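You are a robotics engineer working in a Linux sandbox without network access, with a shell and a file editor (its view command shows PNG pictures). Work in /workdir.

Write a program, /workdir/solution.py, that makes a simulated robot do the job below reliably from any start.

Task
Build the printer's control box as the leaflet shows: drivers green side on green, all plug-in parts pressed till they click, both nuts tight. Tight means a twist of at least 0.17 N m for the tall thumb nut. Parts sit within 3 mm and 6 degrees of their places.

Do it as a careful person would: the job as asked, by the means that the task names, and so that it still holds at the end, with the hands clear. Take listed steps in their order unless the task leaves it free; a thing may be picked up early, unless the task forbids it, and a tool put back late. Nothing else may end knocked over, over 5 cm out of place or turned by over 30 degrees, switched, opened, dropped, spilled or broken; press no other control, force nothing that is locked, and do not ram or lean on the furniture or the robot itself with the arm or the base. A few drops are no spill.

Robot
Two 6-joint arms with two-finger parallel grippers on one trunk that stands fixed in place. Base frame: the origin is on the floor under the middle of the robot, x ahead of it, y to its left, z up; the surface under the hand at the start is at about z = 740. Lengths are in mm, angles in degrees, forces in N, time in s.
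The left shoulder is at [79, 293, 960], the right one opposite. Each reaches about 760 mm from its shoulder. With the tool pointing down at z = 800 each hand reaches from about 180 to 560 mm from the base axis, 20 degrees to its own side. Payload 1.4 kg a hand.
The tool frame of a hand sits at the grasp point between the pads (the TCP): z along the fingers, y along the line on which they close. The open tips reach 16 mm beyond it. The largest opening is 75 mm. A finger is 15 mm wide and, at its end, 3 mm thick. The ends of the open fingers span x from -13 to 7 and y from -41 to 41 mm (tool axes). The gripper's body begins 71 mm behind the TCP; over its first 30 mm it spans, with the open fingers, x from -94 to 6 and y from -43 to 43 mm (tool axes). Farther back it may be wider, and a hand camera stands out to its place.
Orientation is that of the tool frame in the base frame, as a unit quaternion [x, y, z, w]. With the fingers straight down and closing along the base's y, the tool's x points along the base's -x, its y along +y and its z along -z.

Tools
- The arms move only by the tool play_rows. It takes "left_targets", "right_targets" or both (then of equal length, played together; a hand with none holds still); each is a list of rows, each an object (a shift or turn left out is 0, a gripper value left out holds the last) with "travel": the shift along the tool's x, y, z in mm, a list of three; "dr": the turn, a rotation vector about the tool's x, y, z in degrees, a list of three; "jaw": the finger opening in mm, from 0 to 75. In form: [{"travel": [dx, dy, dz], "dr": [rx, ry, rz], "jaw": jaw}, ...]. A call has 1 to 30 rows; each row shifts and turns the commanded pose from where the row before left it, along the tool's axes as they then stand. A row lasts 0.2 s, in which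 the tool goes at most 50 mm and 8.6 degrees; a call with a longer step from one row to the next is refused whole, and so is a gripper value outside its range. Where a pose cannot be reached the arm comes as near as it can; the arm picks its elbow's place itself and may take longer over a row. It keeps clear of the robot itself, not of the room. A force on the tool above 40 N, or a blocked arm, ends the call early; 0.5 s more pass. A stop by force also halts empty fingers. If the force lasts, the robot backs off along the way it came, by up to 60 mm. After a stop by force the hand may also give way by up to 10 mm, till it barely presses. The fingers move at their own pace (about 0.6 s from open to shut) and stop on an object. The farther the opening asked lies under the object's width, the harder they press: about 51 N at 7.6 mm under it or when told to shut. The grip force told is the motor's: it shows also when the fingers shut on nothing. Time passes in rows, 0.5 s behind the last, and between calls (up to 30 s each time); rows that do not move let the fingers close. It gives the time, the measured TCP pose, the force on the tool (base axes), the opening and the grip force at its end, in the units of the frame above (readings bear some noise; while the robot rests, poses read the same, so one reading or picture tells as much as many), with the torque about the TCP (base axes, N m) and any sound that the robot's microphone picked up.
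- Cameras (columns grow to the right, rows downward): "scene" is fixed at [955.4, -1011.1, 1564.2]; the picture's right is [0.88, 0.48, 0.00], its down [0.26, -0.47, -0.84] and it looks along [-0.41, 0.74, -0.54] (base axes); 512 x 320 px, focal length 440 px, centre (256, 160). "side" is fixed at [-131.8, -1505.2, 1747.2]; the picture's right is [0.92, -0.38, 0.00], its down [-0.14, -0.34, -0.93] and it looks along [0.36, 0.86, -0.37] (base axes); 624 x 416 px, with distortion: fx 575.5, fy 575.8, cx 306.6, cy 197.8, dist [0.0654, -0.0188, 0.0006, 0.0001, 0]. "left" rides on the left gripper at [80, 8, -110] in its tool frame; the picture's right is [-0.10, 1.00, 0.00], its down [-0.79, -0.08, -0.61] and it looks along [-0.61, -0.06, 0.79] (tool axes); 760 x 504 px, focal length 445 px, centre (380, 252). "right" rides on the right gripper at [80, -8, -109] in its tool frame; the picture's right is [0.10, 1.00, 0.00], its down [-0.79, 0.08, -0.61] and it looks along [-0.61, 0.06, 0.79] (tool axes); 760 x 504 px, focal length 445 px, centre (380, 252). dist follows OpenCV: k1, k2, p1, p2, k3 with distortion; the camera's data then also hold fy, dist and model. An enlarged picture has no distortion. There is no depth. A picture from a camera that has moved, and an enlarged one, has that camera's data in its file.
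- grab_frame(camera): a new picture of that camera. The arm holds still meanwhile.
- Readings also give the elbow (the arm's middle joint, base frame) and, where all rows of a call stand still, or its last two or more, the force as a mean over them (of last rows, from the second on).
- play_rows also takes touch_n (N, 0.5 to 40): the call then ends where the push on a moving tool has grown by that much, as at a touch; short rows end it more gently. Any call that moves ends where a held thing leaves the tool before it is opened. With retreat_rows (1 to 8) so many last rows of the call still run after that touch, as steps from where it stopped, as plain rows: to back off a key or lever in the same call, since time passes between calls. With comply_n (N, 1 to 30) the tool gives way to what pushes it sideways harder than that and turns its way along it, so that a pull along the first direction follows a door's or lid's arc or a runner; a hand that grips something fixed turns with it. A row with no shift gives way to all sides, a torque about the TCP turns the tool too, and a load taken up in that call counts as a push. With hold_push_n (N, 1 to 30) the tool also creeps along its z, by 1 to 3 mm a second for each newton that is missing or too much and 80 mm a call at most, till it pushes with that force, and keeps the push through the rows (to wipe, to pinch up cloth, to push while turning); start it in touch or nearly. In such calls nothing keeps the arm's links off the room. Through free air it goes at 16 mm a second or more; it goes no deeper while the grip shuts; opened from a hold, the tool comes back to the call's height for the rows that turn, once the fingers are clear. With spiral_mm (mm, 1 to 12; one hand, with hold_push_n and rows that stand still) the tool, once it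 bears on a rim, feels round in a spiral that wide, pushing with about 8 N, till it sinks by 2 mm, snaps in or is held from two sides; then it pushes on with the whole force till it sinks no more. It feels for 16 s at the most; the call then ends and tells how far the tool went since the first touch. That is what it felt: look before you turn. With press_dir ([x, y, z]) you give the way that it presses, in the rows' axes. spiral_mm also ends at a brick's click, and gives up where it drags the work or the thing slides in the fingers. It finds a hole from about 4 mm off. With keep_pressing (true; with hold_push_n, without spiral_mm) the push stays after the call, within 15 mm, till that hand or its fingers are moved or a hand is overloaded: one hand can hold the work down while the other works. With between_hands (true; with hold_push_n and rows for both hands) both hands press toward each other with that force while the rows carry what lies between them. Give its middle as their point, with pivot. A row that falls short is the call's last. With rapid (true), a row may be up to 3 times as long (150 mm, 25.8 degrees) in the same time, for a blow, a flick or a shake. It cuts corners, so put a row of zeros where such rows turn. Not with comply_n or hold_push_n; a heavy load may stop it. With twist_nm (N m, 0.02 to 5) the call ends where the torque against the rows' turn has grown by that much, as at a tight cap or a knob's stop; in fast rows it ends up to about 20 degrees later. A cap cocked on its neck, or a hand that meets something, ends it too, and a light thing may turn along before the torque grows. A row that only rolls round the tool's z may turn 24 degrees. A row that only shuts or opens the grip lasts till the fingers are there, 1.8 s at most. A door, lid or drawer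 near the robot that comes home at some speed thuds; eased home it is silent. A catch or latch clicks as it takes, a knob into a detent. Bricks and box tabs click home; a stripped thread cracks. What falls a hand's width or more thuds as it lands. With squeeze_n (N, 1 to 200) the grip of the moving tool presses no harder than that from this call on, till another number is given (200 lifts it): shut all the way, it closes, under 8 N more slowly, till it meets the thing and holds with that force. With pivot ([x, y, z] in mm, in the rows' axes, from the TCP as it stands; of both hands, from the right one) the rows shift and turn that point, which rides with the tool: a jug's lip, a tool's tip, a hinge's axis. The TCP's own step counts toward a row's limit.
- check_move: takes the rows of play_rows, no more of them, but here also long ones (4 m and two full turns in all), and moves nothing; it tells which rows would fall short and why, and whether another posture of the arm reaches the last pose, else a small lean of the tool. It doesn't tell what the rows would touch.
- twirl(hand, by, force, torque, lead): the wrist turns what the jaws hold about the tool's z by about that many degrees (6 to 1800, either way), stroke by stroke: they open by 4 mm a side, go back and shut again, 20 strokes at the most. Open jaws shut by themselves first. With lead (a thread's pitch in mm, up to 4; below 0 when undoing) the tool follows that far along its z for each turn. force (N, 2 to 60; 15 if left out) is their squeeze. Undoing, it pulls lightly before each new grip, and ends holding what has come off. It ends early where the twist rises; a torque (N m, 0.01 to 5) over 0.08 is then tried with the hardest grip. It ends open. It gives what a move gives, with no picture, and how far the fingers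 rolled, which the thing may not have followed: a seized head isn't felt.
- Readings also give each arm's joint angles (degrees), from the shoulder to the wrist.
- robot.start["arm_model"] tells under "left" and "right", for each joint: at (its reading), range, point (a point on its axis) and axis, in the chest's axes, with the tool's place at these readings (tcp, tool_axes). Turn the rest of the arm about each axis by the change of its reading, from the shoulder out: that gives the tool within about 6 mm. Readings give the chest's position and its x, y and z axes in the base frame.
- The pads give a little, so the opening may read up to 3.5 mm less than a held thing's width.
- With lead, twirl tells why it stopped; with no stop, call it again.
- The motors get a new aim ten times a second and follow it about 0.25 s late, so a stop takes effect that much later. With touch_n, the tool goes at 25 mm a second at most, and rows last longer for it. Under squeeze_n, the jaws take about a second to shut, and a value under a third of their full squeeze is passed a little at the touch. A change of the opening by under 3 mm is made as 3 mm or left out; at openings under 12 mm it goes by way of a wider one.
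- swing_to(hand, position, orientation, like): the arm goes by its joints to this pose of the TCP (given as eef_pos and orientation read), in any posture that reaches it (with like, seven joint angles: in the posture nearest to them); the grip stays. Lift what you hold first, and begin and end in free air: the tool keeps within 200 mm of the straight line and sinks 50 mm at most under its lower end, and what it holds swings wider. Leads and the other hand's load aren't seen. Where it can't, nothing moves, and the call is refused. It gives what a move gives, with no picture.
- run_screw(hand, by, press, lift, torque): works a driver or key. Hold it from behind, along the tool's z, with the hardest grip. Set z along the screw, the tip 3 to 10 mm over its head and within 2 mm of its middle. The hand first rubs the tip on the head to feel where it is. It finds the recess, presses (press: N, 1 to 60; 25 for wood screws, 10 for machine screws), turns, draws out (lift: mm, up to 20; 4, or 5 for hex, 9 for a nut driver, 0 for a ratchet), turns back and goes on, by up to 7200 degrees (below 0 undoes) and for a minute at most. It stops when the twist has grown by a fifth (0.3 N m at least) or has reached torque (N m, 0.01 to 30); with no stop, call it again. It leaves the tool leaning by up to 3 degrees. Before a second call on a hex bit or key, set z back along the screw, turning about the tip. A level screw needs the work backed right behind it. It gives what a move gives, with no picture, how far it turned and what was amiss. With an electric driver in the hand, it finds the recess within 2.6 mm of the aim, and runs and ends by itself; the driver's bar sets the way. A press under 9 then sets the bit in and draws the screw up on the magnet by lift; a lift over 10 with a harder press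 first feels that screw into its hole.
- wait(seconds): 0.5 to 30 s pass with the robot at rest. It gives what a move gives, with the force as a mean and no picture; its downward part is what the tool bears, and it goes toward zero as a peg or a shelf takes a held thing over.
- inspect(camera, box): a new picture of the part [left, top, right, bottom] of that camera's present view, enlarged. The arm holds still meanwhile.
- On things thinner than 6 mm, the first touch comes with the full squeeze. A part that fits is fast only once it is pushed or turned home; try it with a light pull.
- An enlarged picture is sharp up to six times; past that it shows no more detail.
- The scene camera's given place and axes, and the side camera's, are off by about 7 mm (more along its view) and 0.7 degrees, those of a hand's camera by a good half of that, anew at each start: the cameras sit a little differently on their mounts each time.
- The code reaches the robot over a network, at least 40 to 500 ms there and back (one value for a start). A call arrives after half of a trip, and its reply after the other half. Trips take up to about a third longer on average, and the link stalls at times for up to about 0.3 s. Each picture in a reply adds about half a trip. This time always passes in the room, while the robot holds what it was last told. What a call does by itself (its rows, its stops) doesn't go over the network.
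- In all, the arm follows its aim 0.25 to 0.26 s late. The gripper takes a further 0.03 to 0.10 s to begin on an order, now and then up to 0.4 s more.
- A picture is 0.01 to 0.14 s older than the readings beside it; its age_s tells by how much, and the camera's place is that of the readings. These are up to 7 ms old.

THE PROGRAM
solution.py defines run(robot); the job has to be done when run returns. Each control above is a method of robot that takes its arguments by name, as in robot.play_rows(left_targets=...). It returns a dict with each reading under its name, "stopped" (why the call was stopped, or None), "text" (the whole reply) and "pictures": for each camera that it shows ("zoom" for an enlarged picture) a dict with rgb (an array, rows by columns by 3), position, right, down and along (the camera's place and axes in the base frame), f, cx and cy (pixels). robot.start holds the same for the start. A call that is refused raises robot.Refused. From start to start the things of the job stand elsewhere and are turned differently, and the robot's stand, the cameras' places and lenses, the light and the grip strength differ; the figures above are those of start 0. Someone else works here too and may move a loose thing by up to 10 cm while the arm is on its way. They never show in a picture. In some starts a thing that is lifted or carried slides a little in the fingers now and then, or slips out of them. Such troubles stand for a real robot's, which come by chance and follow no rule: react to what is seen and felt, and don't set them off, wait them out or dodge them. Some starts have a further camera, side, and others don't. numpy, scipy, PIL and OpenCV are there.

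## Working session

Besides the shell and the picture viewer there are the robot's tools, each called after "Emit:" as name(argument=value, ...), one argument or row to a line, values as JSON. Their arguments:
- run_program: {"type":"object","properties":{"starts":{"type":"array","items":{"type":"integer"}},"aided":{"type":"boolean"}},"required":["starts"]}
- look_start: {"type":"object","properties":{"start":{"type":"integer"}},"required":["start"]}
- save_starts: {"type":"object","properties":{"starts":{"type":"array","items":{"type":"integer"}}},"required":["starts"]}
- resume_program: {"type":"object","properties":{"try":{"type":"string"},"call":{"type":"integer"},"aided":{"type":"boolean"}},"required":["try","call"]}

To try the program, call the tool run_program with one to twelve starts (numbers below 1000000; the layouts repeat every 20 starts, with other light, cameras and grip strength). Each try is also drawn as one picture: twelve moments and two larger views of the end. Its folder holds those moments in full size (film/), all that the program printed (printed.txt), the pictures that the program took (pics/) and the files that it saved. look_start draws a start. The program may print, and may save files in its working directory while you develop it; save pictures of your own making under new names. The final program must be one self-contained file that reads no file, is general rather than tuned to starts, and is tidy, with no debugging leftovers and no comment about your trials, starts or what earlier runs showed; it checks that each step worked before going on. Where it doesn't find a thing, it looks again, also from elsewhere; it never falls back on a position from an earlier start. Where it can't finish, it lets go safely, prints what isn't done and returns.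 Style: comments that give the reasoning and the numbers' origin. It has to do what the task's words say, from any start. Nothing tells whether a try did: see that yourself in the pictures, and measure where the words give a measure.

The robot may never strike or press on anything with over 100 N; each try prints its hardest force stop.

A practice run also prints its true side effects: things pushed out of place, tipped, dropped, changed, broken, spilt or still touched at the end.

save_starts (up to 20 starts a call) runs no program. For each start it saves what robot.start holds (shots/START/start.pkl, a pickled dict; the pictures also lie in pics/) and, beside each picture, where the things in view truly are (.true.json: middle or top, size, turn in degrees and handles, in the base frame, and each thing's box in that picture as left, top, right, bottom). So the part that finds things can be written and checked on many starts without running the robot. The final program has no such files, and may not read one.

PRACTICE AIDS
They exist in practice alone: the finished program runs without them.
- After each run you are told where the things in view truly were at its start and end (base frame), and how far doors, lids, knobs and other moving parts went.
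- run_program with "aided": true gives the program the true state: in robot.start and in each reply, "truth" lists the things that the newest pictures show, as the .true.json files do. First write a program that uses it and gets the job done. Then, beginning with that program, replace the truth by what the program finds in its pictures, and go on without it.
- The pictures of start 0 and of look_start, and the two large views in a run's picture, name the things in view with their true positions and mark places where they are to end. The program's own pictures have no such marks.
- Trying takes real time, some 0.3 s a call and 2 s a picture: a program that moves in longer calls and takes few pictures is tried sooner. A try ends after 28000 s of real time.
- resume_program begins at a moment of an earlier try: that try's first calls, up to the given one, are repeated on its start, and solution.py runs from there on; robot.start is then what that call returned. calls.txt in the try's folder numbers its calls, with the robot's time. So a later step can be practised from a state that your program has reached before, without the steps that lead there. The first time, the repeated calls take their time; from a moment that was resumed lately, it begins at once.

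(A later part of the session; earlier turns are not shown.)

```bash
cd /workdir && cat src/60_hand.py
```

```text
# ---------------------------------------------------------------------------
# A hand: its motions and its camera
# ---------------------------------------------------------------------------

class Trouble(Exception):
    """A step has gone wrong; it may be tried again."""


class Part:
    """A thing that has been found, with its pose in the base frame and the grasps that failed on it."""

    def __init__(self, kind, T):
        self.kind, self.T = kind, T
        self.failed, self.lost, self.vouched, self.votes = [], False, False, 0

    def vote(self, found, view, blockers):
        """Which way round a part is shows only in a few colours, so all its pictures get a say."""
        if self.kind.handed:
            self.votes += found.agreement - overlay(self.kind.shape, found.T @ flip(Z), view, blockers)[1]
            if self.votes < 0:
                self.votes, found.T = -self.votes, found.T @ flip(Z)

    @property
    def middle(self):
        return carry(self.T, self.kind.shape.middle)

    @property
    def corners(self):
        return carry(self.T, self.kind.bulk.corners)


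# The part of the table that the hands can serve, as cells 30 mm apart.
CELLS = np.array(list(itertools.product(range(130, 700, 30), range(-500, 660, 30), [TABLE + 10])), float)


class Bench:
    """The robot's latest readings, and what is known of the table."""

    def __init__(self, robot):
        self.robot, self.readings = robot, dict(robot.start)
        self.parts, self.built, self.lookouts, self.heard = [], [], [], ''
        self.random, self.roughness = np.random.default_rng(0), np.ones(len(CELLS))
        self.hands = [Hand(self, 'left', 1), Hand(self, 'right', -1)]
        self.hands[0].other, self.hands[1].other = self.hands[1], self.hands[0]
        # Corners of the ground that is known to be free of tall things: at first that before the robot.
        self.ground = np.array([[100, -600], [100, 600], [480, 0]], float)

    def call(self, control, **arguments):
        try:
            reply = getattr(self.robot, control)(**arguments)
        except self.robot.Refused as refusal:
            raise Trouble(f'{control} was refused: {refusal}')
        self.readings.update(reply)
        self.heard += ''.join(line for line in reply['text'].splitlines() if line.startswith('heard'))
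        return reply

    def add(self, part):
        self.parts.append(part)
        self.ground = np.vstack([self.ground, part.corners[:, :2]])

    def knows(self, part):
        """Whether a find is only another sight of a known part. Where parts are built in, a fit may be far off."""
        def within(other):
            return 10 if other not in self.built else 32 if part.kind is NUT else 20 if gap(other.T, part.T)[1] < 12 else 10

        return any(other.kind is part.kind and not other.lost and norm(other.middle - part.middle) < within(other)
                   for other in self.parts)

    def build_in(self, part, T):
        part.T = T
        self.built.append(part)

    @property
    def top(self):
        """The box is told by its uppermost large part."""
        return [part for part in self.built if not part.kind.small][-1]

    def move(self, part, T):
        """Note a part's new pose; what has been built moves as one."""
        change = T @ inv(part.T)
        for other in self.built if part in self.built else [part]:
            other.T = change @ other.T

    def overstep(self, points):
        """How far points pass into the leaflet, which stands behind all parts and leans back by 20 degrees."""
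        return (points[..., 0] - 0.36 * (points[..., 2] - TABLE)).max(-1) - self.ground[:, 0].max() - 20


# The tool's attitudes from which the camera is tried: any heading, and leaning up to 40 degrees.
ATTITUDES = np.array([turn(yaw * Z) @ turn(pitch * Y) @ turn(lean * X) @ DOWN for yaw in range(0, 360, 20)
                      for pitch in (-40, -20, 0, 20, 40) for lean in (-20, 0, 20)])


class Hand:
    # The lowest point of hand and load travels this far above the table: over the parts and the bin's rim.
    TRAVEL = 95

    def __init__(self, bench, name, side):
        self.bench, self.name, self.arm = bench, name, Arm(side)
        self.load = self.hold = self.other = None
        self.rest = pose(DOWN, [250, 440 * side, 970])
        picture = bench.readings['pictures'][name]
        axes = Rotation.from_matrix(np.c_[picture['right'], picture['down'], picture['along']]).as_matrix()
        self.mount = inv(self.reading) @ pose(axes, picture['position'])
        self.white, self.f, self.size = white_of(picture['rgb']), picture['f'], np.array(picture['rgb'].shape[1::-1])

    def read(self, what):
        return self.bench.readings[f'{self.name}_{what}']

    @property
    def reading(self):
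        return pose(Rotation.from_quat(self.read('orientation')).as_matrix(), self.read('eef_pos'))

    @property
    def q(self):
        """The joints, from the pose: that is told more finely than they are."""
        return self.arm.inverse(self.reading)

    @property
    def T(self):
        return self.arm.true_pose(self.q)

    @property
    def downward(self):
        return (-self.T[2, :3]).tolist()

    @property
    def opening(self):
        return self.read('grip_width')

    @property
    def touching(self):
        """At rest in free air the force reads under 4 N."""
        return norm(self.read('contact_force')) > 6.5

    @property
    def extent(self):
        """The corners of the hand and its load, in the tool's frame."""
        corners = gripper(round(self.opening)).corners
        return np.vstack([corners, carry(inv(self.hold.T), self.load.kind.bulk.corners)]) if self.load else corners

    # --- Motion

    def act(self, control, **arguments):
        """One call to the robot, after which the load must still be between the fingers."""
        before = self.opening
        reply = self.bench.call(control, **arguments)
        if self.load:
            self.bench.move(self.load, self.T @ inv(self.hold.T))
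            if self.opening < before - 1.5:
                raise Trouble(f'the {self.load.kind.name} slipped in the {self.name} hand')
        return reply

    def play(self, rows, **options):
        return self.act('play_rows', **{f'{self.name}_targets': rows}, **options)

    def follow(self, path, pace=35, **options):
        """Move through true poses, at most pace mm a row. A still row at the end lets the soft arm come to rest.

        Tells whether a twist that was asked for has ended the move."""
        rows, here = [], self.reading
        for T in path:
            there = self.arm.forward(self.arm.nearest(T))
            distance, degrees = gap(here, there)
            n = int(max(distance / pace, degrees / 8)) + 1
            poses = [blend(here, there, i / n) for i in range(n + 1)]
            steps = [inv(a) @ b for a, b in zip(poses, poses[1:])]
            rows += [{'travel': step[:3, 3].tolist(), 'dr': turn_of(step).tolist()} for step in steps]
            here = there
        rows.append({})
        for first in range(0, len(rows), 30):
            stopped = self.play(rows[first:first + 30], **options)['stopped']
            if stopped and 'twist_nm' in options and 'torque' in stopped:
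                return True
            if stopped:
                raise Trouble(f'the {self.name} hand was stopped: {stopped}')
        return False

    def settle(self, T, within=0.6, tries=4, pace=20):
        """Go straight to T. The soft joints leave the tool some millimetres off, so ask again for the rest."""
        for _ in range(tries):
            distance, degrees = gap(self.T, T)
            if distance < within and degrees < 1.2 * within or self.touching:
                break
            self.follow([T], pace)

    def kept_out(self, T, extent):
        """T, raised to the travelling height, and moved off the robot's body and the leaflet as far as needed."""
        T = self.arm.cleared(shift(over(TABLE + self.TRAVEL, carry(T, extent)[:, 2].min()) * Z) @ T, 18)
        return shift(-over(self.bench.overstep(carry(T, extent)), 0) * X) @ T

    def travel(self, T):
        """Go anywhere: up, across and down. The TCP goes straight while the wrist turns joint by joint,
        which never runs into a joint's end. If the other hand is in the way, go round."""
        here, extent = self.T, self.extent
        own, other = gripper(round(self.opening)), gripper(round(self.other.opening))
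        best = None
        for via in ([], [T @ shift(-90 * Z)], [self.rest, T @ shift(-90 * Z)]):
            ends, path = [self.kept_out(P, extent) for P in (here, *via, T)], []
            for A, B in zip(ends, ends[1:]):
                a, b = self.arm.nearest(A), self.arm.nearest(B)
                for share in np.linspace(0, 1, int(max(np.abs(b - a).max() / 7, gap(A, B)[0] / 33)) + 2):
                    path.append(self.kept_out(self.arm.placed(a + share * (b - a), blend(A, B, share)[:3, 3]), extent))
            points = carry_each(inv(self.other.T) @ np.array(path), np.vstack([own.skin, extent]))
            clear = other.clearance(points.reshape(-1, 3)).min()
            if best is None or clear > best[0] + 5:
                best = clear, path
            if clear > 25:
                break
        path = best[1]
        self.follow(self.arm.line(here, path[0]) + path[1:] + self.arm.line(path[-1], T))
        if max(gap(self.T, self.arm.true_pose(self.arm.nearest(T)))) > 25:
            self.untangle()
            raise Trouble(f'the {self.name} hand does not follow')

    def untangle(self):
        """Rows can't lead the arm out of a wrong posture. A swing by the joints can, but may sink by 50 mm."""
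        if carry(self.T, self.extent)[:, 2].min() > TABLE + 80:
            self.act('swing_to', hand=self.name, position=self.rest[:3, 3].tolist(), orientation=[0, 1, 0, 0],
                     like=np.insert(self.arm.inverse(self.rest), 2, 0).tolist())

    def withdraw(self):
        """Make room for the other hand. A load stays low over the table, in case it slips out."""
        T = pose(DOWN, [380, 330 * self.arm.side, 880]) if self.load else self.rest
        if gap(self.T, T)[0] > 30:
            self.travel(T)

    def set_jaws(self, opening):
        """Changes under 3 mm aren't made as asked, so they are left out."""
        if abs(opening - self.opening) >= 3:
            self.play([{'jaw': float(min(opening, 75))}])

    def shut(self, squeeze=200):
        self.play([{'jaw': 0}], squeeze_n=squeeze)

    # --- Camera

    @property
    def eye(self):
        return self.T @ self.mount

    def photo(self):
        return View(self.bench.call('grab_frame', camera=self.name)['pictures'][self.name], self.white)

    def zoom(self, points, margin):
        """An enlarged picture of these points (base frame), with a margin in mm."""
        points = carry(inv(self.eye), points)
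        size, f = self.size, self.f
        pixels = points[:, :2] / np.maximum(points[:, 2:], 20) * f + size / 2
        low, high = (np.clip(a, 0, size) for a in (pixels.min(0), pixels.max(0)))
        half = size / 2 * np.clip(((high - low + 2 * margin * f / points[:, 2].mean()) / size).max(), 1 / 6, 1)
        middle = np.clip((low + high) / 2, half, size - half)
        reply = self.bench.call('inspect', camera=self.name, box=np.r_[middle - half, middle + half].tolist())
        return View(reply['pictures']['zoom'], self.white)

    def blockers(self, part=None):
        """What may hide a part from this camera, as (shape, pose in the camera's frame)."""
        back = inv(self.eye)
        found = [(fingers(round(self.opening)), inv(self.mount))] + [(STAND, back)] * bool(self.eye[0, 3] < PLATE[0])
        if part and gap(self.other.T, part.T)[0] < 150:
            tool = part.T @ self.other.hold.T if part is self.other.load else self.other.T
            found.append((fingers(round(self.other.opening)), back @ tool))
        return found + [(other.kind.shape, back @ other.T) for other in self.bench.parts if part and other is not part
                        and norm(other.middle - part.middle) < other.kind.shape.radius + part.kind.shape.radius + 40]

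    def locate(self, part, reach, doubt, views):
        """Fit a part near its last pose; reach (mm) and doubt (mm, degrees) say how far off that may be."""
        T, mm, degrees = inv(self.eye) @ part.T, np.full(3, doubt[0], float), np.full(3, doubt[1], float)
        if part in self.bench.built:
            # The box stays flat on the table, which the calibrated camera sees within 1.5 degrees.
            up = part.T[2, :3]
            T = T @ spin(unit(np.cross(Z, up)) * over(angle(Z, up), 1.5))
            mm[2], degrees[:2] = mm[2] / 2, 1
        elif part is self.load and max(gap(part.kind.pinched(self.hold).T, self.hold.T)) < 3:
            # Between flat pads it can only slide along them and swing about the line on which they close.
            pinched = part.kind.pinched(self.hold).T
            T, across = inv(pinched @ self.mount), np.abs(pinched[:3, 1]) > 0.5
            mm[across], degrees[~across] = 0.3, 0.4
        if part.kind is NUT:
            degrees[2] = max(degrees[2], 5)
        return max((track(shape, T, views, self.blockers(part), reach, (mm, degrees)) for shape in part.kind.looks),
                   key=lambda found: found.score)

    def measure(self, part, reach, doubt, views=None):
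        """Correct a part's pose from a picture. Tells whether the part shows there."""
        views = views or [self.zoom(part.corners, reach + 2)]
        return self.note(part, self.locate(part, reach, doubt, views), views[0], self.blockers(part))

    def note(self, part, found, view, blockers):
        if not part.kind.accepts(found):
            return False
        if gap(self.eye @ found.T, part.T)[1] > 60:
            part.votes = 0
        part.vote(found, view, blockers)
        if part.kind is NUT:
            # Its turn about its own axis is ours to choose: as it was or, lying, with a grip's axis level.
            axes = (self.eye @ found.T)[:3, :3]
            lying = abs(axes[2, 2]) < 0.8 and part not in (self.load, self.other.load)
            found.T = found.T @ spin(heading((Z if lying else part.T[:3, 0]) @ axes) * Z)
        self.bench.move(part, self.eye @ found.T)
        if part is self.load:
            self.hold = self.hold.at(inv(self.mount @ found.T))
        return True

    def viewpoints(self, target, distance, height=TRAVEL, steep=43):
        """The safe poses in which the camera looks steeply at target, 15 degrees above its axis, over the fingers."""
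        ray = self.mount[:3, :3] @ unit([0, -0.27, 1])
        turns = ATTITUDES[ATTITUDES[:, 2] @ ray < -np.sin(np.radians(steep))]
        poses = stack(turns, target - turns @ (self.mount[:3, 3] + distance * ray))
        points = carry_each(poses, self.extent)
        return poses[(self.arm.room(poses) > 6) & (points[..., 2].min(1) > TABLE + height) & (self.bench.overstep(points) < 0)]
```

```bash
cd /workdir && cat src/70_search.py src/80_plan.py
```

```text
# ---------------------------------------------------------------------------
# Finding the parts, and calibrating the arms on the way
# ---------------------------------------------------------------------------

def depth_of(bench, kind, eye, ray):
    """How far along a line of sight a part of this kind lies: on the table or, if it has fallen there, on the hood."""
    floor = TABLE
    for hood in (part for part in bench.parts if part.kind is HOOD and kind.small):
        depth = HOOD.bulk.cast(carry(inv(hood.T), eye), ray[None] @ hood.T[:3, :3])[0][0]
        if np.isfinite(depth) and eye[2] + depth * ray[2] > hood.T[2, 3] + 30:
            floor = eye[2] + depth * ray[2]
    return (floor + kind.rise - eye[2]) / min(ray[2], -0.1)


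def spots(hand, view, kind):
    """Where patches of the kind's colours and size lie (base frame), apart from the parts that are known."""
    scores, eye = colour_scores(view.levels[0]), hand.eye
    # Red is taken widely, since the glossy fuse mirrors the green card; so it takes in the terminal's orange.
    mask = np.uint8(scores[..., kind.colours].sum(-1) - scores[..., ORANGE] * (kind is FUSE) > 0.5)
    for part in hand.bench.parts:
        for colour, corners in part.kind.shape.solids:
            points = carry(inv(eye) @ part.T, corners)
            if colour in kind.colours and points[:, 2].min() > 20 and not part.lost:
                hull = cv2.convexHull(np.int32(view.pixel(points)))
                cv2.polylines(cv2.fillConvexPoly(mask, hull, 0), [hull], True, 0, 7 if part.kind is kind else 13)
    count, labels = cv2.connectedComponents(cv2.dilate(mask, np.ones((5, 5), np.uint8)))
    found, tints = [], view.levels[0] / (view.levels[0].max(2, keepdims=True) + 8)
    for label in range(1, count):
        patch = (labels == label) & (mask > 0)
        pixel = np.argwhere(patch).mean(0)[::-1]
        ray = eye[:3, :3] @ view.ray(pixel)
        depth = depth_of(hand.bench, kind, eye[:3, 3], ray)
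        place, area = eye[:3, 3] + depth * ray, patch.sum() * (depth / view.f) ** 2
        if kind.area[0] < area < kind.area[1] and view.holds(pixel, 15) and norm((CELLS - place)[:, :2], axis=1).min() < 40:
            # A part stands out from what it lies on; the blotches of the floor don't.
            rim = (cv2.dilate(np.uint8(patch), np.ones((13, 13), np.uint8)) > 0) & (labels != label)
            contrast = np.ptp(np.median(tints[patch], axis=0) - np.median(tints[rim], axis=0))
            if contrast > 0.2 or kind in (CARD, HOOD):
                found.append((area * contrast ** 2, place))
    return [place for _, place in sorted(found, key=lambda item: -item[0])]


def recognise(kind, view, place, up, blockers):
    """Fit a kind of part in any attitude near place (camera frame); a large part that lies is right side up."""
    allowed = None if kind.small or up is None else lambda turns: turns[:, :, 2] @ up > 0.9
    starts = [T for _, T in kind.templates.guesses(view, place, allowed, 4 if allowed else 8)]
    found = best_fit(kind.shape, starts, [view], blockers)
    found = best_fit(kind.shape, [found.T] + [found.T @ mimic for mimic in kind.mimics], [view], blockers)
    return retilt(kind.shape, found, [view], blockers, 0.03) if kind.small else found


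def identify(hand, kind, place, slack=0):
    """Enlarge a spot. Returns the new part that lies there and its score, or None and 0.

    Its size in the picture tells its distance, so prints and things on the floor come out at a wrong height.
    """
    size = kind.shape.radius * (1.7 if kind is CASE else 1.3)
    view = hand.zoom(place + np.vstack([np.eye(3), -np.eye(3)]) * size, 0.2 * size)
    bench, back, part = hand.bench, inv(hand.eye), Part(kind, shift(place))
    if kind is CASE:
        found = recognise_case(view, back, hand.blockers())
    else:
        found = recognise(kind, view, carry(back, place), back[:3, 2], hand.blockers())
    base = next((other for other in bench.built if other.kind is kind), None)
    if kind in (CARD, HOOD) and base and base.lost:
        # In the box it lies level and as high as before, and what has been plugged in hides some of it.
        middle, up = carry(found.T, kind.shape.middle), back[:3, 2]
        along = (base.middle[2] - hand.eye[2, 3]) / min(middle @ up, -1)
        T = shift(along * middle) @ pose(align(found.T[:3, 2], up), 0 * Z) @ shift(-middle) @ found.T
        riders = [(other.kind.shape, T @ inv(base.T) @ other.T) for other in bench.built if other.kind.small]
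        found = track(kind.shape, T, [view], hand.blockers() + riders, 12, (4, (1.5, 1.5, 3)))
    elif kind in (CARD, HOOD) and found.quality < 0.5 < found.agreement:
        found = track(kind.shape, found.T, [view], hand.blockers(), 8, (4, 3))
    if not hand.note(part, found, view, hand.blockers()):
        return None, 0
    whole = view.holds(view.pixel(carry(found.T, kind.shape.corners))).mean() > (0.5 if kind is CASE else 0.9)
    lying = -20 - slack < part.corners[:, 2].min() + kind.rise - place[2] < 45 + slack
    sure = found.quality > 0.3 and found.agreement > 0.48
    return (part, found.score) if sure and whole and lying and not bench.knows(part) else (None, 0)


def recognise_case(view, back, blockers):
    """The case lies flat, so its yellow bar tells its pose but for the side on which the body lies."""
    mask = np.uint8(colour_scores(view.levels[0])[..., GOLD] > 0.5)
    count, labels, sizes, _ = cv2.connectedComponentsWithStats(mask)
    starts, eye = [], inv(back)
    for label in 1 + np.argsort(-sizes[1:, cv2.CC_STAT_AREA])[:3]:
        rays = view.ray(np.argwhere(labels == label)[:, ::-1]) @ back[:3, :3]
        bar = eye[:3, 3] + rays * ((TABLE + 10 - eye[2, 3]) / rays[:, 2:])
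        along = np.linalg.svd(bar - bar.mean(0), full_matrices=False)[2][0]
        starts += [back @ pose(turn((heading(along) + yaw) * Z), bar.mean(0)) @ shift([0, 52.5, -10])
                   for yaw in (-2, 2, 178, 182)]
    rough = best_fit(CASE.shape, starts, [view], blockers, ((6, 6, 2), (0.3, 0.3, 4)))
    return track(CASE.shape, rough.T, [view], blockers, 8, (4, (0.5, 0.5, 2))) if starts else rough


def coverage(hand, poses, points=CELLS, steep=38):
    """For each tool pose, which points its camera shows well: near, steeply, and behind neither fingers nor plate."""
    eyes = poses @ hand.mount
    x, y, z = carry_each(inv(eyes), points).transpose(2, 0, 1)
    rays = points - eyes[:, None, :3, 3]
    distance = norm(rays, axis=2)
    free = (y < -0.15 * z) | (np.abs(x) < 0.2 * z) & (y < 0.3 * z) | (np.abs(x) > 0.5 * z + y) & (y < 0.1 * z)
    free &= points[:, 0] + rays[..., 0] * (PLATE[2] - points[:, 2]) / rays[..., 2] > PLATE[0] + 8
    return free & (np.abs(x) < 0.78 * z) & (y > -0.52 * z) & (distance < 520) & (rays[..., 2] < -np.sin(np.radians(steep)) * distance)


def note_roughness(hand, view, cells):
    """Note the strongest edge within 28 mm of these cells. Rims and ribs show in every picture, shadows only in some."""
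    patch = np.stack(np.meshgrid(*[np.arange(-28, 29, 2)] * 2, -6), -1)[:, :, 0]
    for i in np.flatnonzero(cells):
        light = np.log(view.colours(view.pixel(carry(inv(hand.eye), CELLS[i] + patch)), 2).sum(2) + 30)
        hand.bench.roughness[i] = min(hand.bench.roughness[i], np.abs(cv2.Laplacian(light, -1))[1:-1, 1:-1].max())


def survey(bench, wanted, near=None, views=14, slack=0):
    """Look over the table until the wanted numbers of parts are known, each time from the place that
    shows most of what has been seen least. With near, the cells around that point count most."""
    def missing():
        return [kind for kind, n in wanted.items() if sum(part.kind is kind and not part.lost for part in bench.parts) < n]

    middle, spread = (CELLS.mean(0) * X, 400) if near is None else (near, 120)
    worth = 0.04 + np.exp(-0.5 * (norm((CELLS - middle)[:, :2], axis=1) / spread) ** 2)
    eyes, dismissed, doubtful = [], [], []
    for _ in range(views):
        if not missing():
            break
        options = []
        for hand in (hand for hand in bench.hands if not hand.load):
            poses = np.vstack([hand.viewpoints(target, 370, 130)[i % 3::3] for i, target in enumerate(CELLS[::11])
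                               if target[1] * hand.arm.side > -120])
            gains = coverage(hand, poses) @ worth * (1 - np.abs(hand.arm.joints(poses) - hand.q).max(1) / 900)
            if hand.other.load:
                gains *= (-hand.arm.side * carry_each(poses, hand.arm.HULL)[..., 1]).max(1) < 170
            for eye in eyes:
                gains *= norm((poses @ hand.mount - eye)[:, :3, 3], axis=1) > 50
            # A little chance in the choice, so that a second search doesn't repeat the first.
            gains *= bench.random.uniform(0.9, 1, len(gains))
            options.append((gains.max(), poses[gains.argmax()], hand))
        _, T, hand = max(options, key=lambda option: option[0])
        hand.other.withdraw()
        hand.travel(T)
        hand.set_jaws(75)
        view, covered = hand.photo(), coverage(hand, hand.T[None])[0]
        worth[covered] *= 0.1
        eyes.append(hand.eye)
        note_roughness(hand, view, covered)
        for kind in missing():
            # Parts that touch make one spot, so the spots are told anew after each find.
            tried = []
            while kind in missing():
                places = [place for place in spots(hand, view, kind) if all(norm(place - other) > 5 for other in tried)
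                          and sum(k is kind and norm(place - other) < 25 for k, other in dismissed) < 2]
                if not places:
                    break
                place = places[0]
                tried.append(place)
                if coverage(hand, hand.T[None], place[None]).all():
                    part, score = identify(hand, kind, place, slack)
                    # A weak find counts only when a second view has it at the same place.
                    if part and (score > 1.1 or any(other.kind is kind and norm(other.middle - part.middle) < 12
                                                    and gap(eye, hand.eye)[0] > 40 for other, eye in doubtful)):
                        bench.add(part)
                        continue
                    if part:
                        doubtful.append((part, hand.eye))
                    else:
                        dismissed.append((kind, place))
                # Ill seen from here: worth a look from elsewhere.
                if kind in missing():
                    worth[norm(CELLS - place, axis=1).argmin()] = 4
    return missing()


def fit_mount(hand, views):
    """Find how the camera sits on the hand; along its view that may be 15 mm from what is told. In the
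    median of several pictures the background fades, and the front half of the open fingers stays sharp."""
    view = View(dict(views[0].picture, rgb=np.median([view.picture['rgb'] for view in views], axis=0)), hand.white)
    shape = Shape(finger_solids(75))
    shape.weights *= (shape.points[:, 2] > -35) & (np.abs(shape.tangents[:, 2]) > 0.1)
    fits = [fit(shape, shift([0, y, z]) @ inv(hand.mount), [view], 8, doubt=(10, 0.3)) for y in (-6, 0, 6) for z in (-12, 0, 12)]
    hand.mount = inv(max(fits, key=lambda found: found.quality).T)


def sight(hand, card, count=6):
    """Look at the card from postures as unlike as can be, and from some more if too few of them show it.
    Returns the sightings, for calibrate()."""
    hand.other.withdraw()
    hand.set_jaws(75)
    poses = np.vstack([hand.viewpoints(card.middle, distance, 120) for distance in (270, 330, 390)])
    joints, chosen = hand.arm.joints(poses), [hand.arm.room(poses).argmax()]
    while len(chosen) < 2 * count:
        chosen.append(norm((joints[:, None] - joints[chosen]) / [1, 1, 1, 1, 1, 2], axis=2).min(1).argmax())
    seen, views = [], []
    for i in sorted(chosen[:count], key=lambda i: abs(joints[i, 5] - 118 * np.sign(hand.q[5]))) + chosen[count:]:
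        if len(views) >= count and len(seen) >= count - 1:
            break
        hand.travel(poses[i])
        views.append(hand.photo())
        for place in sorted(spots(hand, views[-1], CARD), key=lambda place: norm(place - card.middle))[:1]:
            part, _ = identify(hand, CARD, place, slack=40)
            if part:
                seen.append((hand.q, inv(hand.eye) @ part.T))
    fit_mount(hand, views)
    return [(hand.arm, q, hand.mount @ T) for q, T in seen]


def calibrate_on_card(bench):
    """Both hands look at the card, the part with the most edges. Should it be moved meanwhile, begin again."""
    for _ in range(3):
        if survey(bench, {CARD: 1}, near=np.array([450, 0, TABLE]), slack=40):
            break
        card = bench.parts.pop()
        sightings = [sight(hand, card) for hand in bench.hands]
        if min(map(len, sightings)) >= 4:
            good = np.split(calibrate(sum(sightings, [])) < 5, [len(sightings[0])])
            if min(map(sum, good)) >= 4:
                return
    raise Trouble('the card could not be seen well enough to calibrate the arms')


# ---------------------------------------------------------------------------
# Planning: which hand takes a part how, and how it is turned by passing it from hand to hand.
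# Costs are on one scale, on which a handover counts 10; what can't be done costs infinity.
# ---------------------------------------------------------------------------

# The fingers come up to a part this far from it on each side, and look first from this far back.
PLAY, STANDOFF = 4, 45
# A nut is started on its thread by this many degrees before it is let go.
FIRST_TURN = 60


def reach_cost(hand, *stacks):
    """The cost of being in each of several poses: near a joint's end the soft arm falls short."""
    room = np.min([hand.arm.room(poses) for poses in stacks], axis=0)
    return np.where(room > 2, 0.04 * over(14, room) ** 2, np.inf)


def tilt_of(poses):
    return np.degrees(np.arccos(np.clip(-poses[..., 2, 2], -1, 1)))


def crowding(bench, part, T, width):
    """The cost of the hand's nearness, at pose T, to the other parts, the leaflet and unknown ground."""
    hand = gripper(round(width), PLAY)
    skin, least = carry(T, hand.skin), 10
    for other in bench.parts:
        if other is not part and norm(other.middle - T[:3, 3]) < other.kind.shape.radius + 110:
            bulk, back = other.kind.bulk, inv(other.T)
            least = min(least, (bulk.clearance(carry(back, skin)) - hand.slack).min(),
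                        hand.clearance(carry(inv(T) @ other.T, bulk.points)).min())
    if bench.overstep(skin) > 10:
        return np.inf
    sides = ConvexHull(bench.ground).equations
    beyond = (skin[skin[:, 2] < TABLE + Hand.TRAVEL, :2] @ sides[:, :2].T + sides[:, 2]).max(initial=0)
    return over(3.5, least) ** 2 + over(beyond, 15) ** 1.5 / 25 + 0.3 * over(bench.overstep(skin), -10)


def pick_options(hand, part):
    """For each grasp of a lying part, its cost and the tool's pose in the part's frame.

    The hand may lean sideways a little, since the part lines up with the pads as they shut,
    and may stay higher to keep the fingertips above whatever the part lies on.
    """
    grasps, floor = part.kind.grasps, part.corners[:, 2].min()
    costs, chosen = np.full(len(grasps), np.inf), [None] * len(grasps)
    for skew in (0, -8, 8, -16, 16):
        poses = part.T @ np.array([grasp.T for grasp in grasps]) @ shift(12 * Z) @ spin(skew * X) @ shift(-12 * Z)
        lift = np.array([over(floor + 0.7, carry(T, gripper(round(grasp.width), PLAY).corners)[:, 2].min())
                         for T, grasp in zip(poses, grasps)])
        poses[:, 2, 3] += lift
        rough = (reach_cost(hand, poses, poses @ shift(-STANDOFF * Z)) + (tilt_of(poses) / 22) ** 2
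                 + (skew / 6) ** 2 + 0.6 * lift ** 2 + [grasp.cost for grasp in grasps])
        for i, grasp in enumerate(grasps):
            if rough[i] < costs[i] and lift[i] < grasp.depth + 1 and tilt_of(poses[i]) < 55:
                cost = (rough[i] + crowding(hand.bench, part, poses[i], grasp.width)
                        + 18 * sum(map(grasp.likeness, part.failed)))
                if cost < costs[i]:
                    costs[i], chosen[i] = cost, inv(part.T) @ poses[i]
    return costs, chosen


def finish_options(hand, part, grasps, seat, check=True):
    """For each grasp, the cost of setting the part on its seat with it, and the best of the part's twins."""
    kind, costs, own = part.kind, [], np.array([grasp.cost for grasp in grasps])
    for twin in kind.twins:
        poses = seat @ twin @ np.array([grasp.T for grasp in grasps])
        stacks = [poses, shift(30 * Z) @ poses]
        if kind is NUT:
            stacks += [seat @ spin(-share * FIRST_TURN * Z) @ inv(seat) @ poses for share in (0.5, 1)]
        cost = reach_cost(hand, *stacks) + (tilt_of(poses) / kind.lean) ** 2 * 9 + own
        cost[(tilt_of(poses) > kind.lean) | (own >= IN_PASSING)] = np.inf
        for i in np.flatnonzero(np.isfinite(cost) & check):
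            near = crowding(hand.bench, part, poses[i], grasps[i].width)
            cost[i] += near if near < 9 else np.inf
        costs.append(cost)
    return np.min(costs, axis=0), [kind.twins[i] for i in np.argmin(costs, axis=0)]


def lookout(watcher, T):
    """The pose from which a hand sees most of what the other holds at pose T, from its own side and well clear.
    Each try gets another line of sight, since the lamp's glare may spoil one."""
    hand = watcher.other
    points = carry(T @ inv(hand.hold.T), hand.load.kind.bulk.points[::9])
    poses = np.vstack([watcher.viewpoints(points.mean(0), distance, steep=30) for distance in (290, 330, 370, 410)])
    eyes, balls = (poses @ watcher.mount)[:, :3, 3], np.vstack([carry(T, Arm.HULL) + z * Z for z in (0, 45, 90)])
    apart = norm(carry_each(poses, Arm.HULL)[:, :, None] - balls, axis=3) - Arm.BALLS[:, 3:] - np.tile(Arm.BALLS[:, 3], 3)
    beside = (carry_each(poses, -Arm.TOOL[None])[:, 0] - carry(T, -Arm.TOOL))[:, 1] * watcher.arm.side
    behind = np.array([hidden(points - eye, [(fingers(round(hand.opening)), shift(-eye) @ T)]) for eye in eyes])
    costs = (reach_cost(watcher, poses) + (over(60, apart.min((1, 2))) / 10) ** 2 + (over(220, beside) / 30) ** 2
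             + norm(eyes - T[:3, 3], axis=1) / 40 - 15 * (coverage(watcher, poses, points, steep=20) & ~behind).mean(1))
    best = (costs + sum(4 * (norm(eyes - eye, axis=1) < 110) for eye in watcher.bench.lookouts)).argmin()
    watcher.bench.lookouts.append(eyes[best])
    return poses[best]


def holding_option(hand, hood, seat):
    """How this hand best presses on the hood (at that pose) while the other turns the nut on this seat: cost and pose.

    The turning hand sweeps a cone, from 25 mm round its tips to 110 mm round its body. This hand
    has to keep out of that, and its wrist on its own side.
    """
    stud = (hood @ seat)[:3, 3]
    places = carry(hood, [[-np.sign(seat[0, 3]) * x, y, 34] for x, y in ((58, 0), (54, -32), (54, 32), (0, -35), (0, 35))])
    poses = stack(np.tile(ATTITUDES, (len(places), 1, 1)), np.repeat(places, len(ATTITUDES), axis=0)) @ shift(-TIP * Z)
    costs = reach_cost(hand, poses, shift(30 * Z) @ poses) + (tilt_of(poses) / 30) ** 2
    poses, costs = poses[np.isfinite(costs)], costs[np.isfinite(costs)]
    if not len(poses):
        return np.inf, None
    skin = carry_each(poses, gripper(0).skin)
    clear = (norm((skin - stud)[..., :2], axis=2) - np.interp(skin[..., 2] - stud[2], (31, 105), (25, 110))).min(1)
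    beside = (carry_each(poses, -hand.arm.TOOL[None])[:, 0, 1] - stud[1]) * hand.arm.side
    costs += (over(50, clear) / 20) ** 2 + (over(160, beside) / 40) ** 2 + 0.3 * over(hand.bench.overstep(skin), -10)
    costs[(clear < 5) | (beside < 50) | (carry(inv(hood), skin)[..., 2].min(1) < 34 - 6)] = np.inf
    return costs.min(), poses[costs.argmin()]


def turning_option(hand, hood, seat):
    """How this hand best turns the nut on this seat: cost, its pose in the hood's frame as a stroke begins,
    and the stroke's degrees. Far out it has to lean, and to make do with short strokes.

    The pads are 41 mm over the seat, more if they lean: on the knob from the first turn to the last,
    with the lowest corner of their tips 6 mm over the hood's top.
    """
    options = []
    for lean in (0, 12, 24):
        grasps = np.array([seat @ pose(turn(-yaw * Z) @ DOWN @ turn(-lean * Y), (41 + lean / 8) * Z) @ shift([1, 0, -9])
                           for yaw in range(0, 360, 10)])
        poses = hood @ grasps
        costs = (reach_cost(hand, poses, poses @ shift(-STANDOFF * Z))
                 + 0.1 * over(hand.bench.overstep(carry_each(poses, Arm.HULL)), -10))
        for stroke in (60, 100, 140):
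            total = np.max([np.roll(costs, -k) for k in range(stroke // 10 + 1)], axis=0) + (lean / 12) ** 2 + 140 / stroke
            options.append((total.min(), grasps[total.argmin()], stroke))
    return min(options, key=lambda option: option[0])


def fastening_plan(bench, hood, seat):
    """The best way to tighten the nut on this seat: cost, turning hand, its grasp, stroke, and the other's pose."""
    plans = [(np.inf, None, None, None, None)]
    for hand in bench.hands:
        cost, grasp, stroke = turning_option(hand, hood, seat)
        if np.isfinite(cost):
            more, holder = holding_option(hand.other, hood, seat)
            plans.append((cost + more, hand, grasp, stroke, holder))
    return min(plans, key=lambda plan: plan[0])


def shown(kind, give, takes):
    """For each taking grasp, the share of the part that its camera sees past the giver's fingers."""
    back, middle = inv(give.T), kind.shape.middle
    eyes = carry(back, [carry(take.T, [80, 0, -125]) for take in takes])
    points = carry(back, middle + 0.7 * (kind.bulk.corners - middle))
    return np.mean([fingers(round(give.width)).cast(point, eyes - point)[0] > 1 for point in points], axis=0)


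def pass_costs(kind, gives, takes, spare=0.8):
    """The cost of passing a part from each of some grasps to each of others: the hands must not touch."""
    def nearest(these, those):
        hands = [gripper(round(grasp.width), PLAY) for grasp in those]
        skin = np.vstack([carry(grasp.T, hand.skin) for grasp, hand in zip(those, hands)])
        slack, first = np.concatenate([hand.slack for hand in hands]), np.cumsum([0] + [len(h.skin) for h in hands[:-1]])
        return np.array([np.minimum.reduceat(gripper(round(g.width), PLAY).clearance(carry(inv(g.T), skin)) - slack, first)
                         for g in these])

    least = nearest(gives, takes)
    least = np.minimum(least, (least if gives is takes else nearest(takes, gives)).T)
    # The wrists can't bend far enough for the hands to face each other squarely.
    a, b = (np.array([grasp.T[:3, 2] for grasp in grasps]) for grasps in (gives, takes))
    apart = np.degrees(np.arccos(np.clip(a @ b.T, -1, 1)))
    cost = 10 + 1.5 * over(4, least) ** 2 + 0.4 * over(apart, 150) + [grasp.cost for grasp in takes]
    cost += 60 * over(0.5, np.array([shown(kind, give, takes) for give in gives]))
    return np.where((least > spare) & (apart < 167), cost, np.inf)


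@functools.lru_cache(None)
def pass_table(kind):
    return pass_costs(kind, kind.grasps, kind.grasps)


def meeting_poses(giver):
    """Poses in which a hand can hold a part out to the other, midway between them and well over the table."""
    places = giver.bench.random.uniform([340, -140, 870], [450, 110, 1010], (16000, 3))
    poses = stack(Rotation.from_quat(giver.bench.random.normal(size=(len(places), 4))).as_matrix(), places)
    poses = poses[poses[:, 1, 2] * giver.arm.side < 0.2]
    return poses[np.isfinite(meeting_cost(giver, poses))]


def meeting_cost(hand, poses):
    cost = reach_cost(hand, poses, poses @ shift(-STANDOFF * Z)) + 4 * over(poses[:, 1, 2] * hand.arm.side, -0.3)
    fine = np.flatnonzero(np.isfinite(cost))
    points = carry_each(poses[fine], gripper(30).corners)
    cost[fine[(points[..., 2].min(1) < TABLE + Hand.TRAVEL) | (hand.bench.overstep(points) > 0)]] = np.inf
    return cost


def meeting(giver, poses, relative):
    """The best of the giver's poses for a taker that stands so relative to it: low, lest a part falls far,
    and away from the table's near edge and from the box."""
    cost = (meeting_cost(giver, poses) + meeting_cost(giver.other, poses @ relative)
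            + (poses[:, 2, 3] - 870) / 70 + (450 - poses[:, 0, 3]) / 70
            + over(130, norm((poses - giver.bench.top.T)[:, :2, 3], axis=1)) / 30)
    return cost.min(), poses[cost.argmin()]


def costs_to_go(bench, part, seat):
    """For each hand and grasp, the cost from there to the seat, by three handovers at most."""
    finish = {hand: finish_options(hand, part, part.kind.grasps, seat)[0] for hand in bench.hands}
    costs = finish
    for _ in range(3 * part.kind.small):
        costs = {hand: np.minimum(finish[hand], (pass_table(part.kind) + costs[hand.other]).min(1)) for hand in bench.hands}
    return costs


def case_options(bench, case, loads, seats):
    """Where the case may be pulled to, as (cost of the move, cost of the work there, hand, grasp, pose).

    It only goes toward the robot, along the lane in which it stands, and may be turned. loads are
    the large parts that are still to be put on, with their seats, and seats those of the nuts. The
    plug-in parts need no reckoning: where a hand can turn both nuts, it reaches the sockets between them.
    """
    picks = {(hand, part): pick_options(hand, part)[0] for hand in bench.hands for part in [case] + [p for p, _ in loads]}

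    def work(T):
        cost = sum((2 if part.kind is CARD else 1)
                   * min((picks[hand, part] + finish_options(hand, part, part.kind.grasps, T @ seat, False)[0]).min()
                         for hand in bench.hands).clip(0, 60) for part, seat in loads)
        return cost + sum(min(40, fastening_plan(bench, T @ HOOD_SEAT, seat)[0]) for seat in seats)

    def shoving(way):
        points = np.vstack([np.zeros((1, 3))] + [part.corners for part in bench.parts if part not in bench.built])
        least = min(CASE.bulk.clearance(carry(inv(T), points * [1, 1, 0] + (TABLE + 7) * Z)).min() for T in way)
        return min(0.7 * over(22, least), 20)

    options, (x, y, z) = [(0, work(case.T), None, None, case.T)], case.T[:3, 3]
    grasps = np.array([grasp.T for grasp in CASE.grasps])
    # At x = 390 it still stands wholly on a table whose edge may be as far out as 310.
    for goal_x, yaw in itertools.product({min(x, 390), min(x, 420), min(x, 450)}, range(-180, 180, 15)):
        goal = pose(turn(yaw * Z) @ case.T[:3, :3], [goal_x, y, z])
        way = [blend(case.T, goal, share) for share in np.linspace(0.1, 1, 10)]
        costs = {hand: picks[hand, case] + reach_cost(hand, *(T @ grasps for T in way), goal @ grasps @ shift(-STANDOFF * Z))
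                 for hand in bench.hands}
        hand = min(costs, key=lambda hand: costs[hand].min())
        options.append((3 + costs[hand].min() + abs(yaw) / 45 + shoving(way), work(goal), hand, costs[hand].argmin(), goal))
    return options
```

```bash
cd /workdir && cat src/85_skills.py
```

```text
# ---------------------------------------------------------------------------
# Skills: taking, passing, and setting in
# ---------------------------------------------------------------------------

def first_look(hand, part, degrees):
    """Measure a part that may be some way from where it was. If a small one fits poorly, it may have tumbled."""
    kind, view, blockers = part.kind, hand.zoom(part.corners, 16), hand.blockers(part)
    found = hand.locate(part, 14, (8, degrees), [view])
    if kind.small and found.score < SURE and found.agreement > 0.3:
        other = recognise(kind, view, carry(found.T, kind.shape.middle), None, blockers)
        if other.score > max(found.score + CLEARLY, SURE):
            found = other
    return hand.note(part, found, view, blockers)


def close_in(hand, part, grasp):
    """Bring the open fingers round a part in steps. After each the part is measured anew by this
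    hand's own camera, so the arm's errors drop out."""
    planned, passed, seen = part.T, part is hand.other.load, False
    mark = hand.bench.top if part in hand.bench.built else part
    hand.travel(part.T @ grasp.T @ shift(-STANDOFF * Z))
    # Where a finger has found no room, open less widely.
    hand.set_jaws(grasp.width + 2 * (PLAY if passed or not part.failed else 2.5))
    for back in (STANDOFF, 24, 9):
        hand.settle(part.T @ grasp.T @ shift(-back * Z), 1.5 if back > 20 else 0.8, tries=2)
        if gap(hand.T, part.T @ grasp.T)[0] > back + 20:
            raise Trouble(f'the {hand.name} hand does not get to the {part.kind.name}')
        before = part.T
        if not seen:
            seen = first_look(hand, mark, 3 if passed else 8)
        elif hand.measure(mark, 4, (3, 3)) and back < 20 and gap(before, part.T)[1] > 10:
            # Close up, the hand's shadow or the plate may hide the part, or lead the fit astray.
            hand.bench.move(part, before)
        if back < STANDOFF and not seen:
            part.lost = not passed
            raise Trouble(f'the {part.kind.name} is not where it was')
        if gap(planned, part.T)[1] > 12:
            if passed:
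                hand.other.hold = part.kind.pinched(hand.other.hold.at(inv(part.T) @ hand.other.T))
                part.vouched = True
            raise Trouble(f'the {part.kind.name} is turned otherwise than it seemed')
    hand.settle(part.T @ grasp.T @ shift(-4 * Z), 0.6, tries=3)
    hand.settle(part.T @ grasp.T, 0.8, tries=2)
    # A finger may have come down on the rim of a board. That will do if the pads have enough of the part.
    kind, got = part.kind, grasp.at(inv(part.T) @ hand.T)
    short = (inv(got.T) @ grasp.T)[2, 3] > grasp.depth - (0.5 if hand.touching else -1)
    if short and (passed or not kind.small or kind.overlap(kind.pinched(got).T, got.width, 0.7) < 3):
        raise Trouble(f'something is in the way beside the {part.kind.name}')


def grip(hand, part, grasp):
    """Shut the fingers. The pads give by up to 3.5 mm; they centre the part and line it up."""
    hand.shut()
    if not max(grasp.width - 4.5, 0.8) < hand.opening < grasp.width + (2 if part.kind.small else 3.5):
        part.lost = part is not hand.other.load
        hand.set_jaws(max(hand.opening, grasp.width) + 2 * PLAY)
        raise Trouble(f'the {hand.name} hand missed the {part.kind.name}')
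    hand.load, hand.hold, part.vouched = part, part.kind.pinched(grasp.at(inv(part.T) @ hand.T)), False


def let_go(hand, opening, back=STANDOFF):
    hand.load = None
    hand.set_jaws(opening)
    hand.follow([hand.T @ shift(-back * Z)], pace=12)


def take(hand, part, grasp):
    """Grip a part that lies or that the other hand holds. If that fails, back off and shun this grasp,
    unless it was planned on a wrong attitude."""
    planned = part.T
    try:
        close_in(hand, part, grasp)
        grip(hand, part, grasp)
    except Trouble:
        if gap(planned, part.T)[1] <= 12:
            part.failed.append(grasp)
        let_go(hand, max(hand.opening, grasp.width + 2 * PLAY))
        raise
    part.failed = []


def check_load(hand):
    """Measure how the load sits in the fingers. If that fits poorly it may have swung far round, so
    look for it in any attitude; or the light may spoil the picture, so turn the hand a little.
    The other hand has the better view, so an attitude that it has vouched for stands."""
    def worth(found):
        held = kind.overlap(inv(hand.mount @ found.T) @ shift(2 * Z), hand.opening + 1, 2.5) > 0
        doubted = part.vouched and gap(hand.eye @ found.T, part.T)[1] > 12
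        return found.score * (kind.accepts(found) and held and not doubted)

    part, kind = hand.load, hand.load.kind
    for _ in range(3):
        view, blockers = hand.zoom(part.corners, 12), hand.blockers(part)
        found = hand.locate(part, 8, (4, 6), [view])
        if worth(found) < SURE:
            pads = carry(hand.T, [12 * Z])
            view = hand.zoom(pads, 1.8 * kind.shape.radius)
            other = max((recognise(kind, view, carry(inv(hand.eye), place), None, blockers)
                         for place in (part.middle, pads[0])), key=worth)
            if worth(other) > max(worth(found) + CLEARLY, 1):
                found = other
        if worth(found) and hand.note(part, found, view, blockers) or part.vouched:
            return
        hand.travel(hand.T @ spin(25 * np.sign(hand.q[5]) * hand.arm.side * Z))
    raise Trouble(f'the {kind.name} does not show in the {hand.name} hand')


def lift(hand):
    """Go straight up; and with a load, which may slip out, away from the table's near edge."""
    hand.follow([shift(25 * Z) @ hand.T], pace=10)
    T = hand.kept_out(hand.T, hand.extent)
    inward = shift(over(400, T[0, 3]) * X) @ T
    hand.follow(hand.arm.line(hand.T, T) + [inward] * bool(hand.load and hand.arm.room(inward) > 4))


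def pick(hand, part, grasp):
    hand.other.withdraw()
    take(hand, part, grasp)
    lift(hand)
    check_load(hand)


def hand_over(giver, grasp, T):
    """The giver holds its load out at pose T, and the other hand takes it with this grasp."""
    taker, part = giver.other, giver.load
    taker.withdraw()
    giver.travel(T)
    giver.settle(T, 3, tries=1)
    planned = giver.hold
    check_load(giver)
    if gap(planned.T, giver.hold.T)[1] > 10 or not np.isfinite(pass_costs(part.kind, [giver.hold], [grasp], -1)).all():
        raise Trouble(f'the {part.kind.name} has slid in the {giver.name} hand')
    part.vouched = False
    take(taker, part, grasp)
    let_go(giver, giver.hold.width + 2 * PLAY, STANDOFF + 15)
    giver.withdraw()
    check_load(taker)


def push(hand, force, rows=5, **options):
    """Bear straight down with this force (N); through free air the tool goes about 16 mm a second."""
    stopped = hand.play([{}] * rows, hold_push_n=force, press_dir=hand.downward, **options)['stopped']
    if stopped:
        raise Trouble(f'the {hand.name} hand was stopped: {stopped}')


def release(hand):
    """Let the bent arm relax before opening, lest it spring aside and take the part along.
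    Tells whether that went smoothly."""
    opening, hand.load, smooth = hand.hold.width + 2 * PLAY, None, False
    with contextlib.suppress(Trouble):
        push(hand, 2)
        smooth = not hand.play([{}] * 5, comply_n=1)['stopped']
    with contextlib.suppress(Trouble):
        let_go(hand, opening)
    return smooth


def misfit(part, base, seat):
    """How far the part's feet are off their places sideways, and how high the highest of them is."""
    feet = part.kind.feet
    off = carry(inv(base.T @ seat) @ part.T, feet) - feet
    return norm(off[:, :2], axis=1).max(), off[:, 2].max()


def watch(watcher, T):
    """Set a hand to look on while the other holds its load at pose T. It measures the box first, then stands still."""
    bench, hand, card = watcher.bench, watcher.other, watcher.bench.top
    hand.withdraw()
    for _ in range(2):
        watcher.travel(lookout(watcher, T))
        watcher.set_jaws(75)
        L('watch', watcher.name, watcher.eye[:3, 3] - card.middle)  #D
        if watcher.measure(card, 14, (8, 3)):
            watcher.measure(bench.built[0], 3, (1, 1))
            return
    card.lost = True
    raise Trouble('the box is not where it was')


def compare(hand, base, seat, reach):
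    """Measure the load and what it goes on through the same lens, so that the camera's errors cancel.
    The hood hides the case, so there it is the lens of the other hand, which has seen the case before."""
    part, before = hand.load, hand.hold.T
    if part.kind is HOOD:
        shows = hand.other.measure(part, reach, (reach / 2, 3))
        hand.hold = hand.hold.at(inv(part.T) @ hand.T)
        return shows
    near = hand.zoom(np.vstack([part.corners, carry(base.T @ seat, part.kind.bulk.corners)]), 4)
    if not hand.measure(part, 4, (2, 4), [near]):
        check_load(hand)
    if gap(before, hand.hold.T)[1] > 15:
        raise Trouble(f'the {part.kind.name} has turned in the {hand.name} hand')
    views = [hand.zoom(base.corners, reach + 2)] + [near] * part.kind.small
    return hand.measure(base, reach, (reach / 2, 2), views)


def hover(hand, base, seat, height):
    """The tool's pose with the load's feet this high over their holes."""
    return base.T @ seat @ shift((hand.load.kind.entry + height) * Z) @ hand.hold.T


def aim(hand, base, seat):
    """Bring the feet close over the seat. The joints have some backlash that the readings don't show,
    so the last word is the camera's."""
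    def aimed(within):
        sideways, high = misfit(hand.load, base, seat)
        L('aim', height, '%.1f' % sideways, off(hand, base, seat))  #D
        return sideways < within and high < hand.load.kind.entry + 5.5

    height = 7
    hand.follow([hover(hand, base, seat, height)], pace=10)
    for _ in range(4):
        compare(hand, base, seat, 4)
        if aimed(0.8):
            return
        for _ in range(4):
            height = max(height - 1.3, 3)
            hand.follow([hover(hand, base, seat, height)], pace=10)
            if aimed(0.6):
                break


# If well aimed tries miss, the load is measured a little wrongly; then the aim goes round the seat.
ASIDE = [0 * X] * 2 + [radius * turn(degrees * Z) @ X for radius, first in ((1.1, 0), (1.7, 45), (2.4, 0))
                       for degrees in first + np.array([0, 180, 90, 270])]


def insert(hand, base, seat):
    """Lower the load until its feet are in their holes.

    Each move of the soft arm ends up to a millimetre off, about the play that the feet have, and the
    arm is too soft to slide them sideways. So aim, touch down lightly, and on a miss lift and aim anew.
    """
    part, kind, misses = hand.load, hand.load.kind, 0
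    hand.other.withdraw()
    if kind is HOOD:
        watch(hand.other, hover(hand, base, seat, 0))
    hand.travel(hover(hand, base, seat, 32))
    seen = compare(hand, base, seat, 14)
    hand.follow([hover(hand, base, seat, 16)], pace=10)
    seen |= compare(hand, base, seat, 6 if seen else 14)
    for _ in range(seen * (len(ASIDE) if kind.small else 8)):
        target = seat @ shift(ASIDE[misses])
        aim(hand, base, target)
        push(hand, 4, rows=5 + int(kind.entry / 2))
        compare(hand, base, seat, 4)
        L('peck', misses, kind.name, '%.1f %.1f' % misfit(part, base, seat), off(hand, base, seat), 'votes %.2f' % part.votes)  #D
        sideways, high = misfit(part, base, seat)
        # From 2.2 mm off, a driver's pins go down outside the socket's walls.
        if high < kind.entry - kind.caught and sideways < (1.6 if kind is DRIVER else 4):
            return
        misses += misfit(part, base, target)[0] < 1
        hand.follow([shift((kind.entry + 7 - high) * Z) @ hand.T], pace=10)
    base.lost = True
    part.failed.append(hand.hold)
    raise Trouble(f'the {kind.name} does not find its place')


def press_home(hand, base, seat):
    """Push harder and harder, up to the 30 N that the tool allows, until the part clicks."""
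    part = hand.load
    sunk = misfit(part, base, seat)[1] < 2
    for force in (12, 19, 24, 27, 30, 30):
        if 'snap' in hand.bench.heard:
            break
        push(hand, force)
    if 'snap' not in hand.bench.heard:
        push(hand, 2)
        if part.kind is FUSE and sunk:
            # Its blades would have stopped it higher up, so they point the other way.
            hand.hold = hand.hold.at(FUSE.mimics[0] @ hand.hold.T)
        else:
            part.failed.append(hand.hold)
        raise Trouble(f'the {part.kind.name} does not click')


def sits(hand, part, base, seat):
    """Whether the part, let go, shows on its seat: within the task's 3 mm and 6 degrees.

    Under the hood little of the case shows, but a hood that isn't on its studs lies aslant or far off.
    """
    if part.kind is HOOD:
        hand = hand.other
    else:
        hand.measure(base, 8, (4, 2))
    if not hand.measure(part, 8, (4, 4)):
        return False
    # It can't lie deeper than its seat. If it seems to, its distance from the camera is misjudged.
    ray, deep = part.middle - hand.eye[:3, 3], over(0, (inv(base.T @ seat) @ part.T)[2, 3]) * part.kind.small
    distance, degrees = gap(base.T @ seat, shift(ray * min(deep, 4) / ray[2]) @ part.T)
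    L('sits', part.kind.name, '%.1f %.1f' % (distance, degrees), (inv(base.T @ seat) @ part.T)[:3, 3], turn_of(inv(base.T @ seat) @ part.T))  #D
    return distance < (7 if part.kind is HOOD else 2.6) and degrees < {CARD: 2.2, HOOD: 3.3}.get(part.kind, 5)


def circling(T, stud, degrees):
    """Poses that carry T round a stud (a pose, with z along it), clockwise from above."""
    return [stud @ spin(-step * Z) @ inv(stud) @ T for step in np.linspace(0, degrees, int(degrees / 7.5) + 2)]


def bear_on(hand, T, force, **options):
    """Press down with shut fingertips at pose T."""
    hand.travel(shift(30 * Z) @ T)
    hand.shut()
    hand.settle(shift(12 * Z) @ T, 1, tries=3)
    push(hand, 5, rows=10)
    # One hand may see a place up to 10 mm from where the other does.
    if gap(hand.T, shift(5 * Z) @ T)[0] > 17:
        raise Trouble(f'the {hand.name} hand does not bear where it should')
    push(hand, force, **options)


# Squeeze (N) and twist (N m) for a nut. While it runs freely the squeeze is light, since a hard one rocks the
# box. The last twist is half as much again as the task's 0.17, since it is only reckoned from the motors.
RUNNING, TIGHTENING = (14, 0.1), (200, 0.26)


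def screw_down(hand, nut, hood, seat, grasp, stroke):
    """Turn the nut stroke by stroke until it is down, and then until two strokes running end at the full twist.

    The fingers go by the hood, which shows far better than the nut between them. The nut is down after
    6 turns; 10 leave room for slip.
    """
    opening, down, stops = 40, False, 0
    close_in(hand, hood, Grasp(grasp, opening - 2 * PLAY, 6))
    # The box may creep round, but the hand has been planned with little room to follow that.
    from_stud = shift(-(hood.T @ seat)[:3, 3]) @ hood.T @ grasp
    for turned in range(stroke, 10 * 360, stroke):
        squeeze, twist = TIGHTENING if down else RUNNING
        try:
            hand.shut(squeeze)
            if abs(hand.opening - 23) > 4:
                hand.bench.built.remove(nut)
                nut.lost = True
                raise Trouble('the fingers do not find the nut on its stud')
            start = hand.T
            stopped = hand.follow(circling(start, hood.T @ seat, stroke)[1:], twist_nm=twist)
            L('stroke', down, stopped, '%.0f' % gap(start, hand.T)[1], 'w', hand.opening, 'at', (inv(hood.T @ seat) @ hand.T)[:3, 3], 'F', np.array(hand.read('contact_force')), 'Tq', np.array(hand.read('ft_torque')) * 100, tru('nut', nut), tru('case'))  #D
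        finally:
            hand.set_jaws(opening)
        stops = stops + 1 if down and stopped else 0
        down = down or stopped or turned > 6 * 360
        if stops == 2:
            return
        # The way back leads over the knob's top: an open finger that caught on the hood would drag the box along.
        back = circling(shift((hood.T @ seat)[:3, 3]) @ from_stud, hood.T @ seat, gap(start, hand.T)[1])[::-1]
        hand.follow([shift(14 * Z) @ T for T in [hand.T] + back])
        if not hand.measure(hood, 8, (4, 2)):
            raise Trouble('the box has moved')
        hand.settle(shift((hood.T @ seat)[:3, 3]) @ from_stud, 1.5, tries=3)
    raise Trouble('the nut does not come tight')
```

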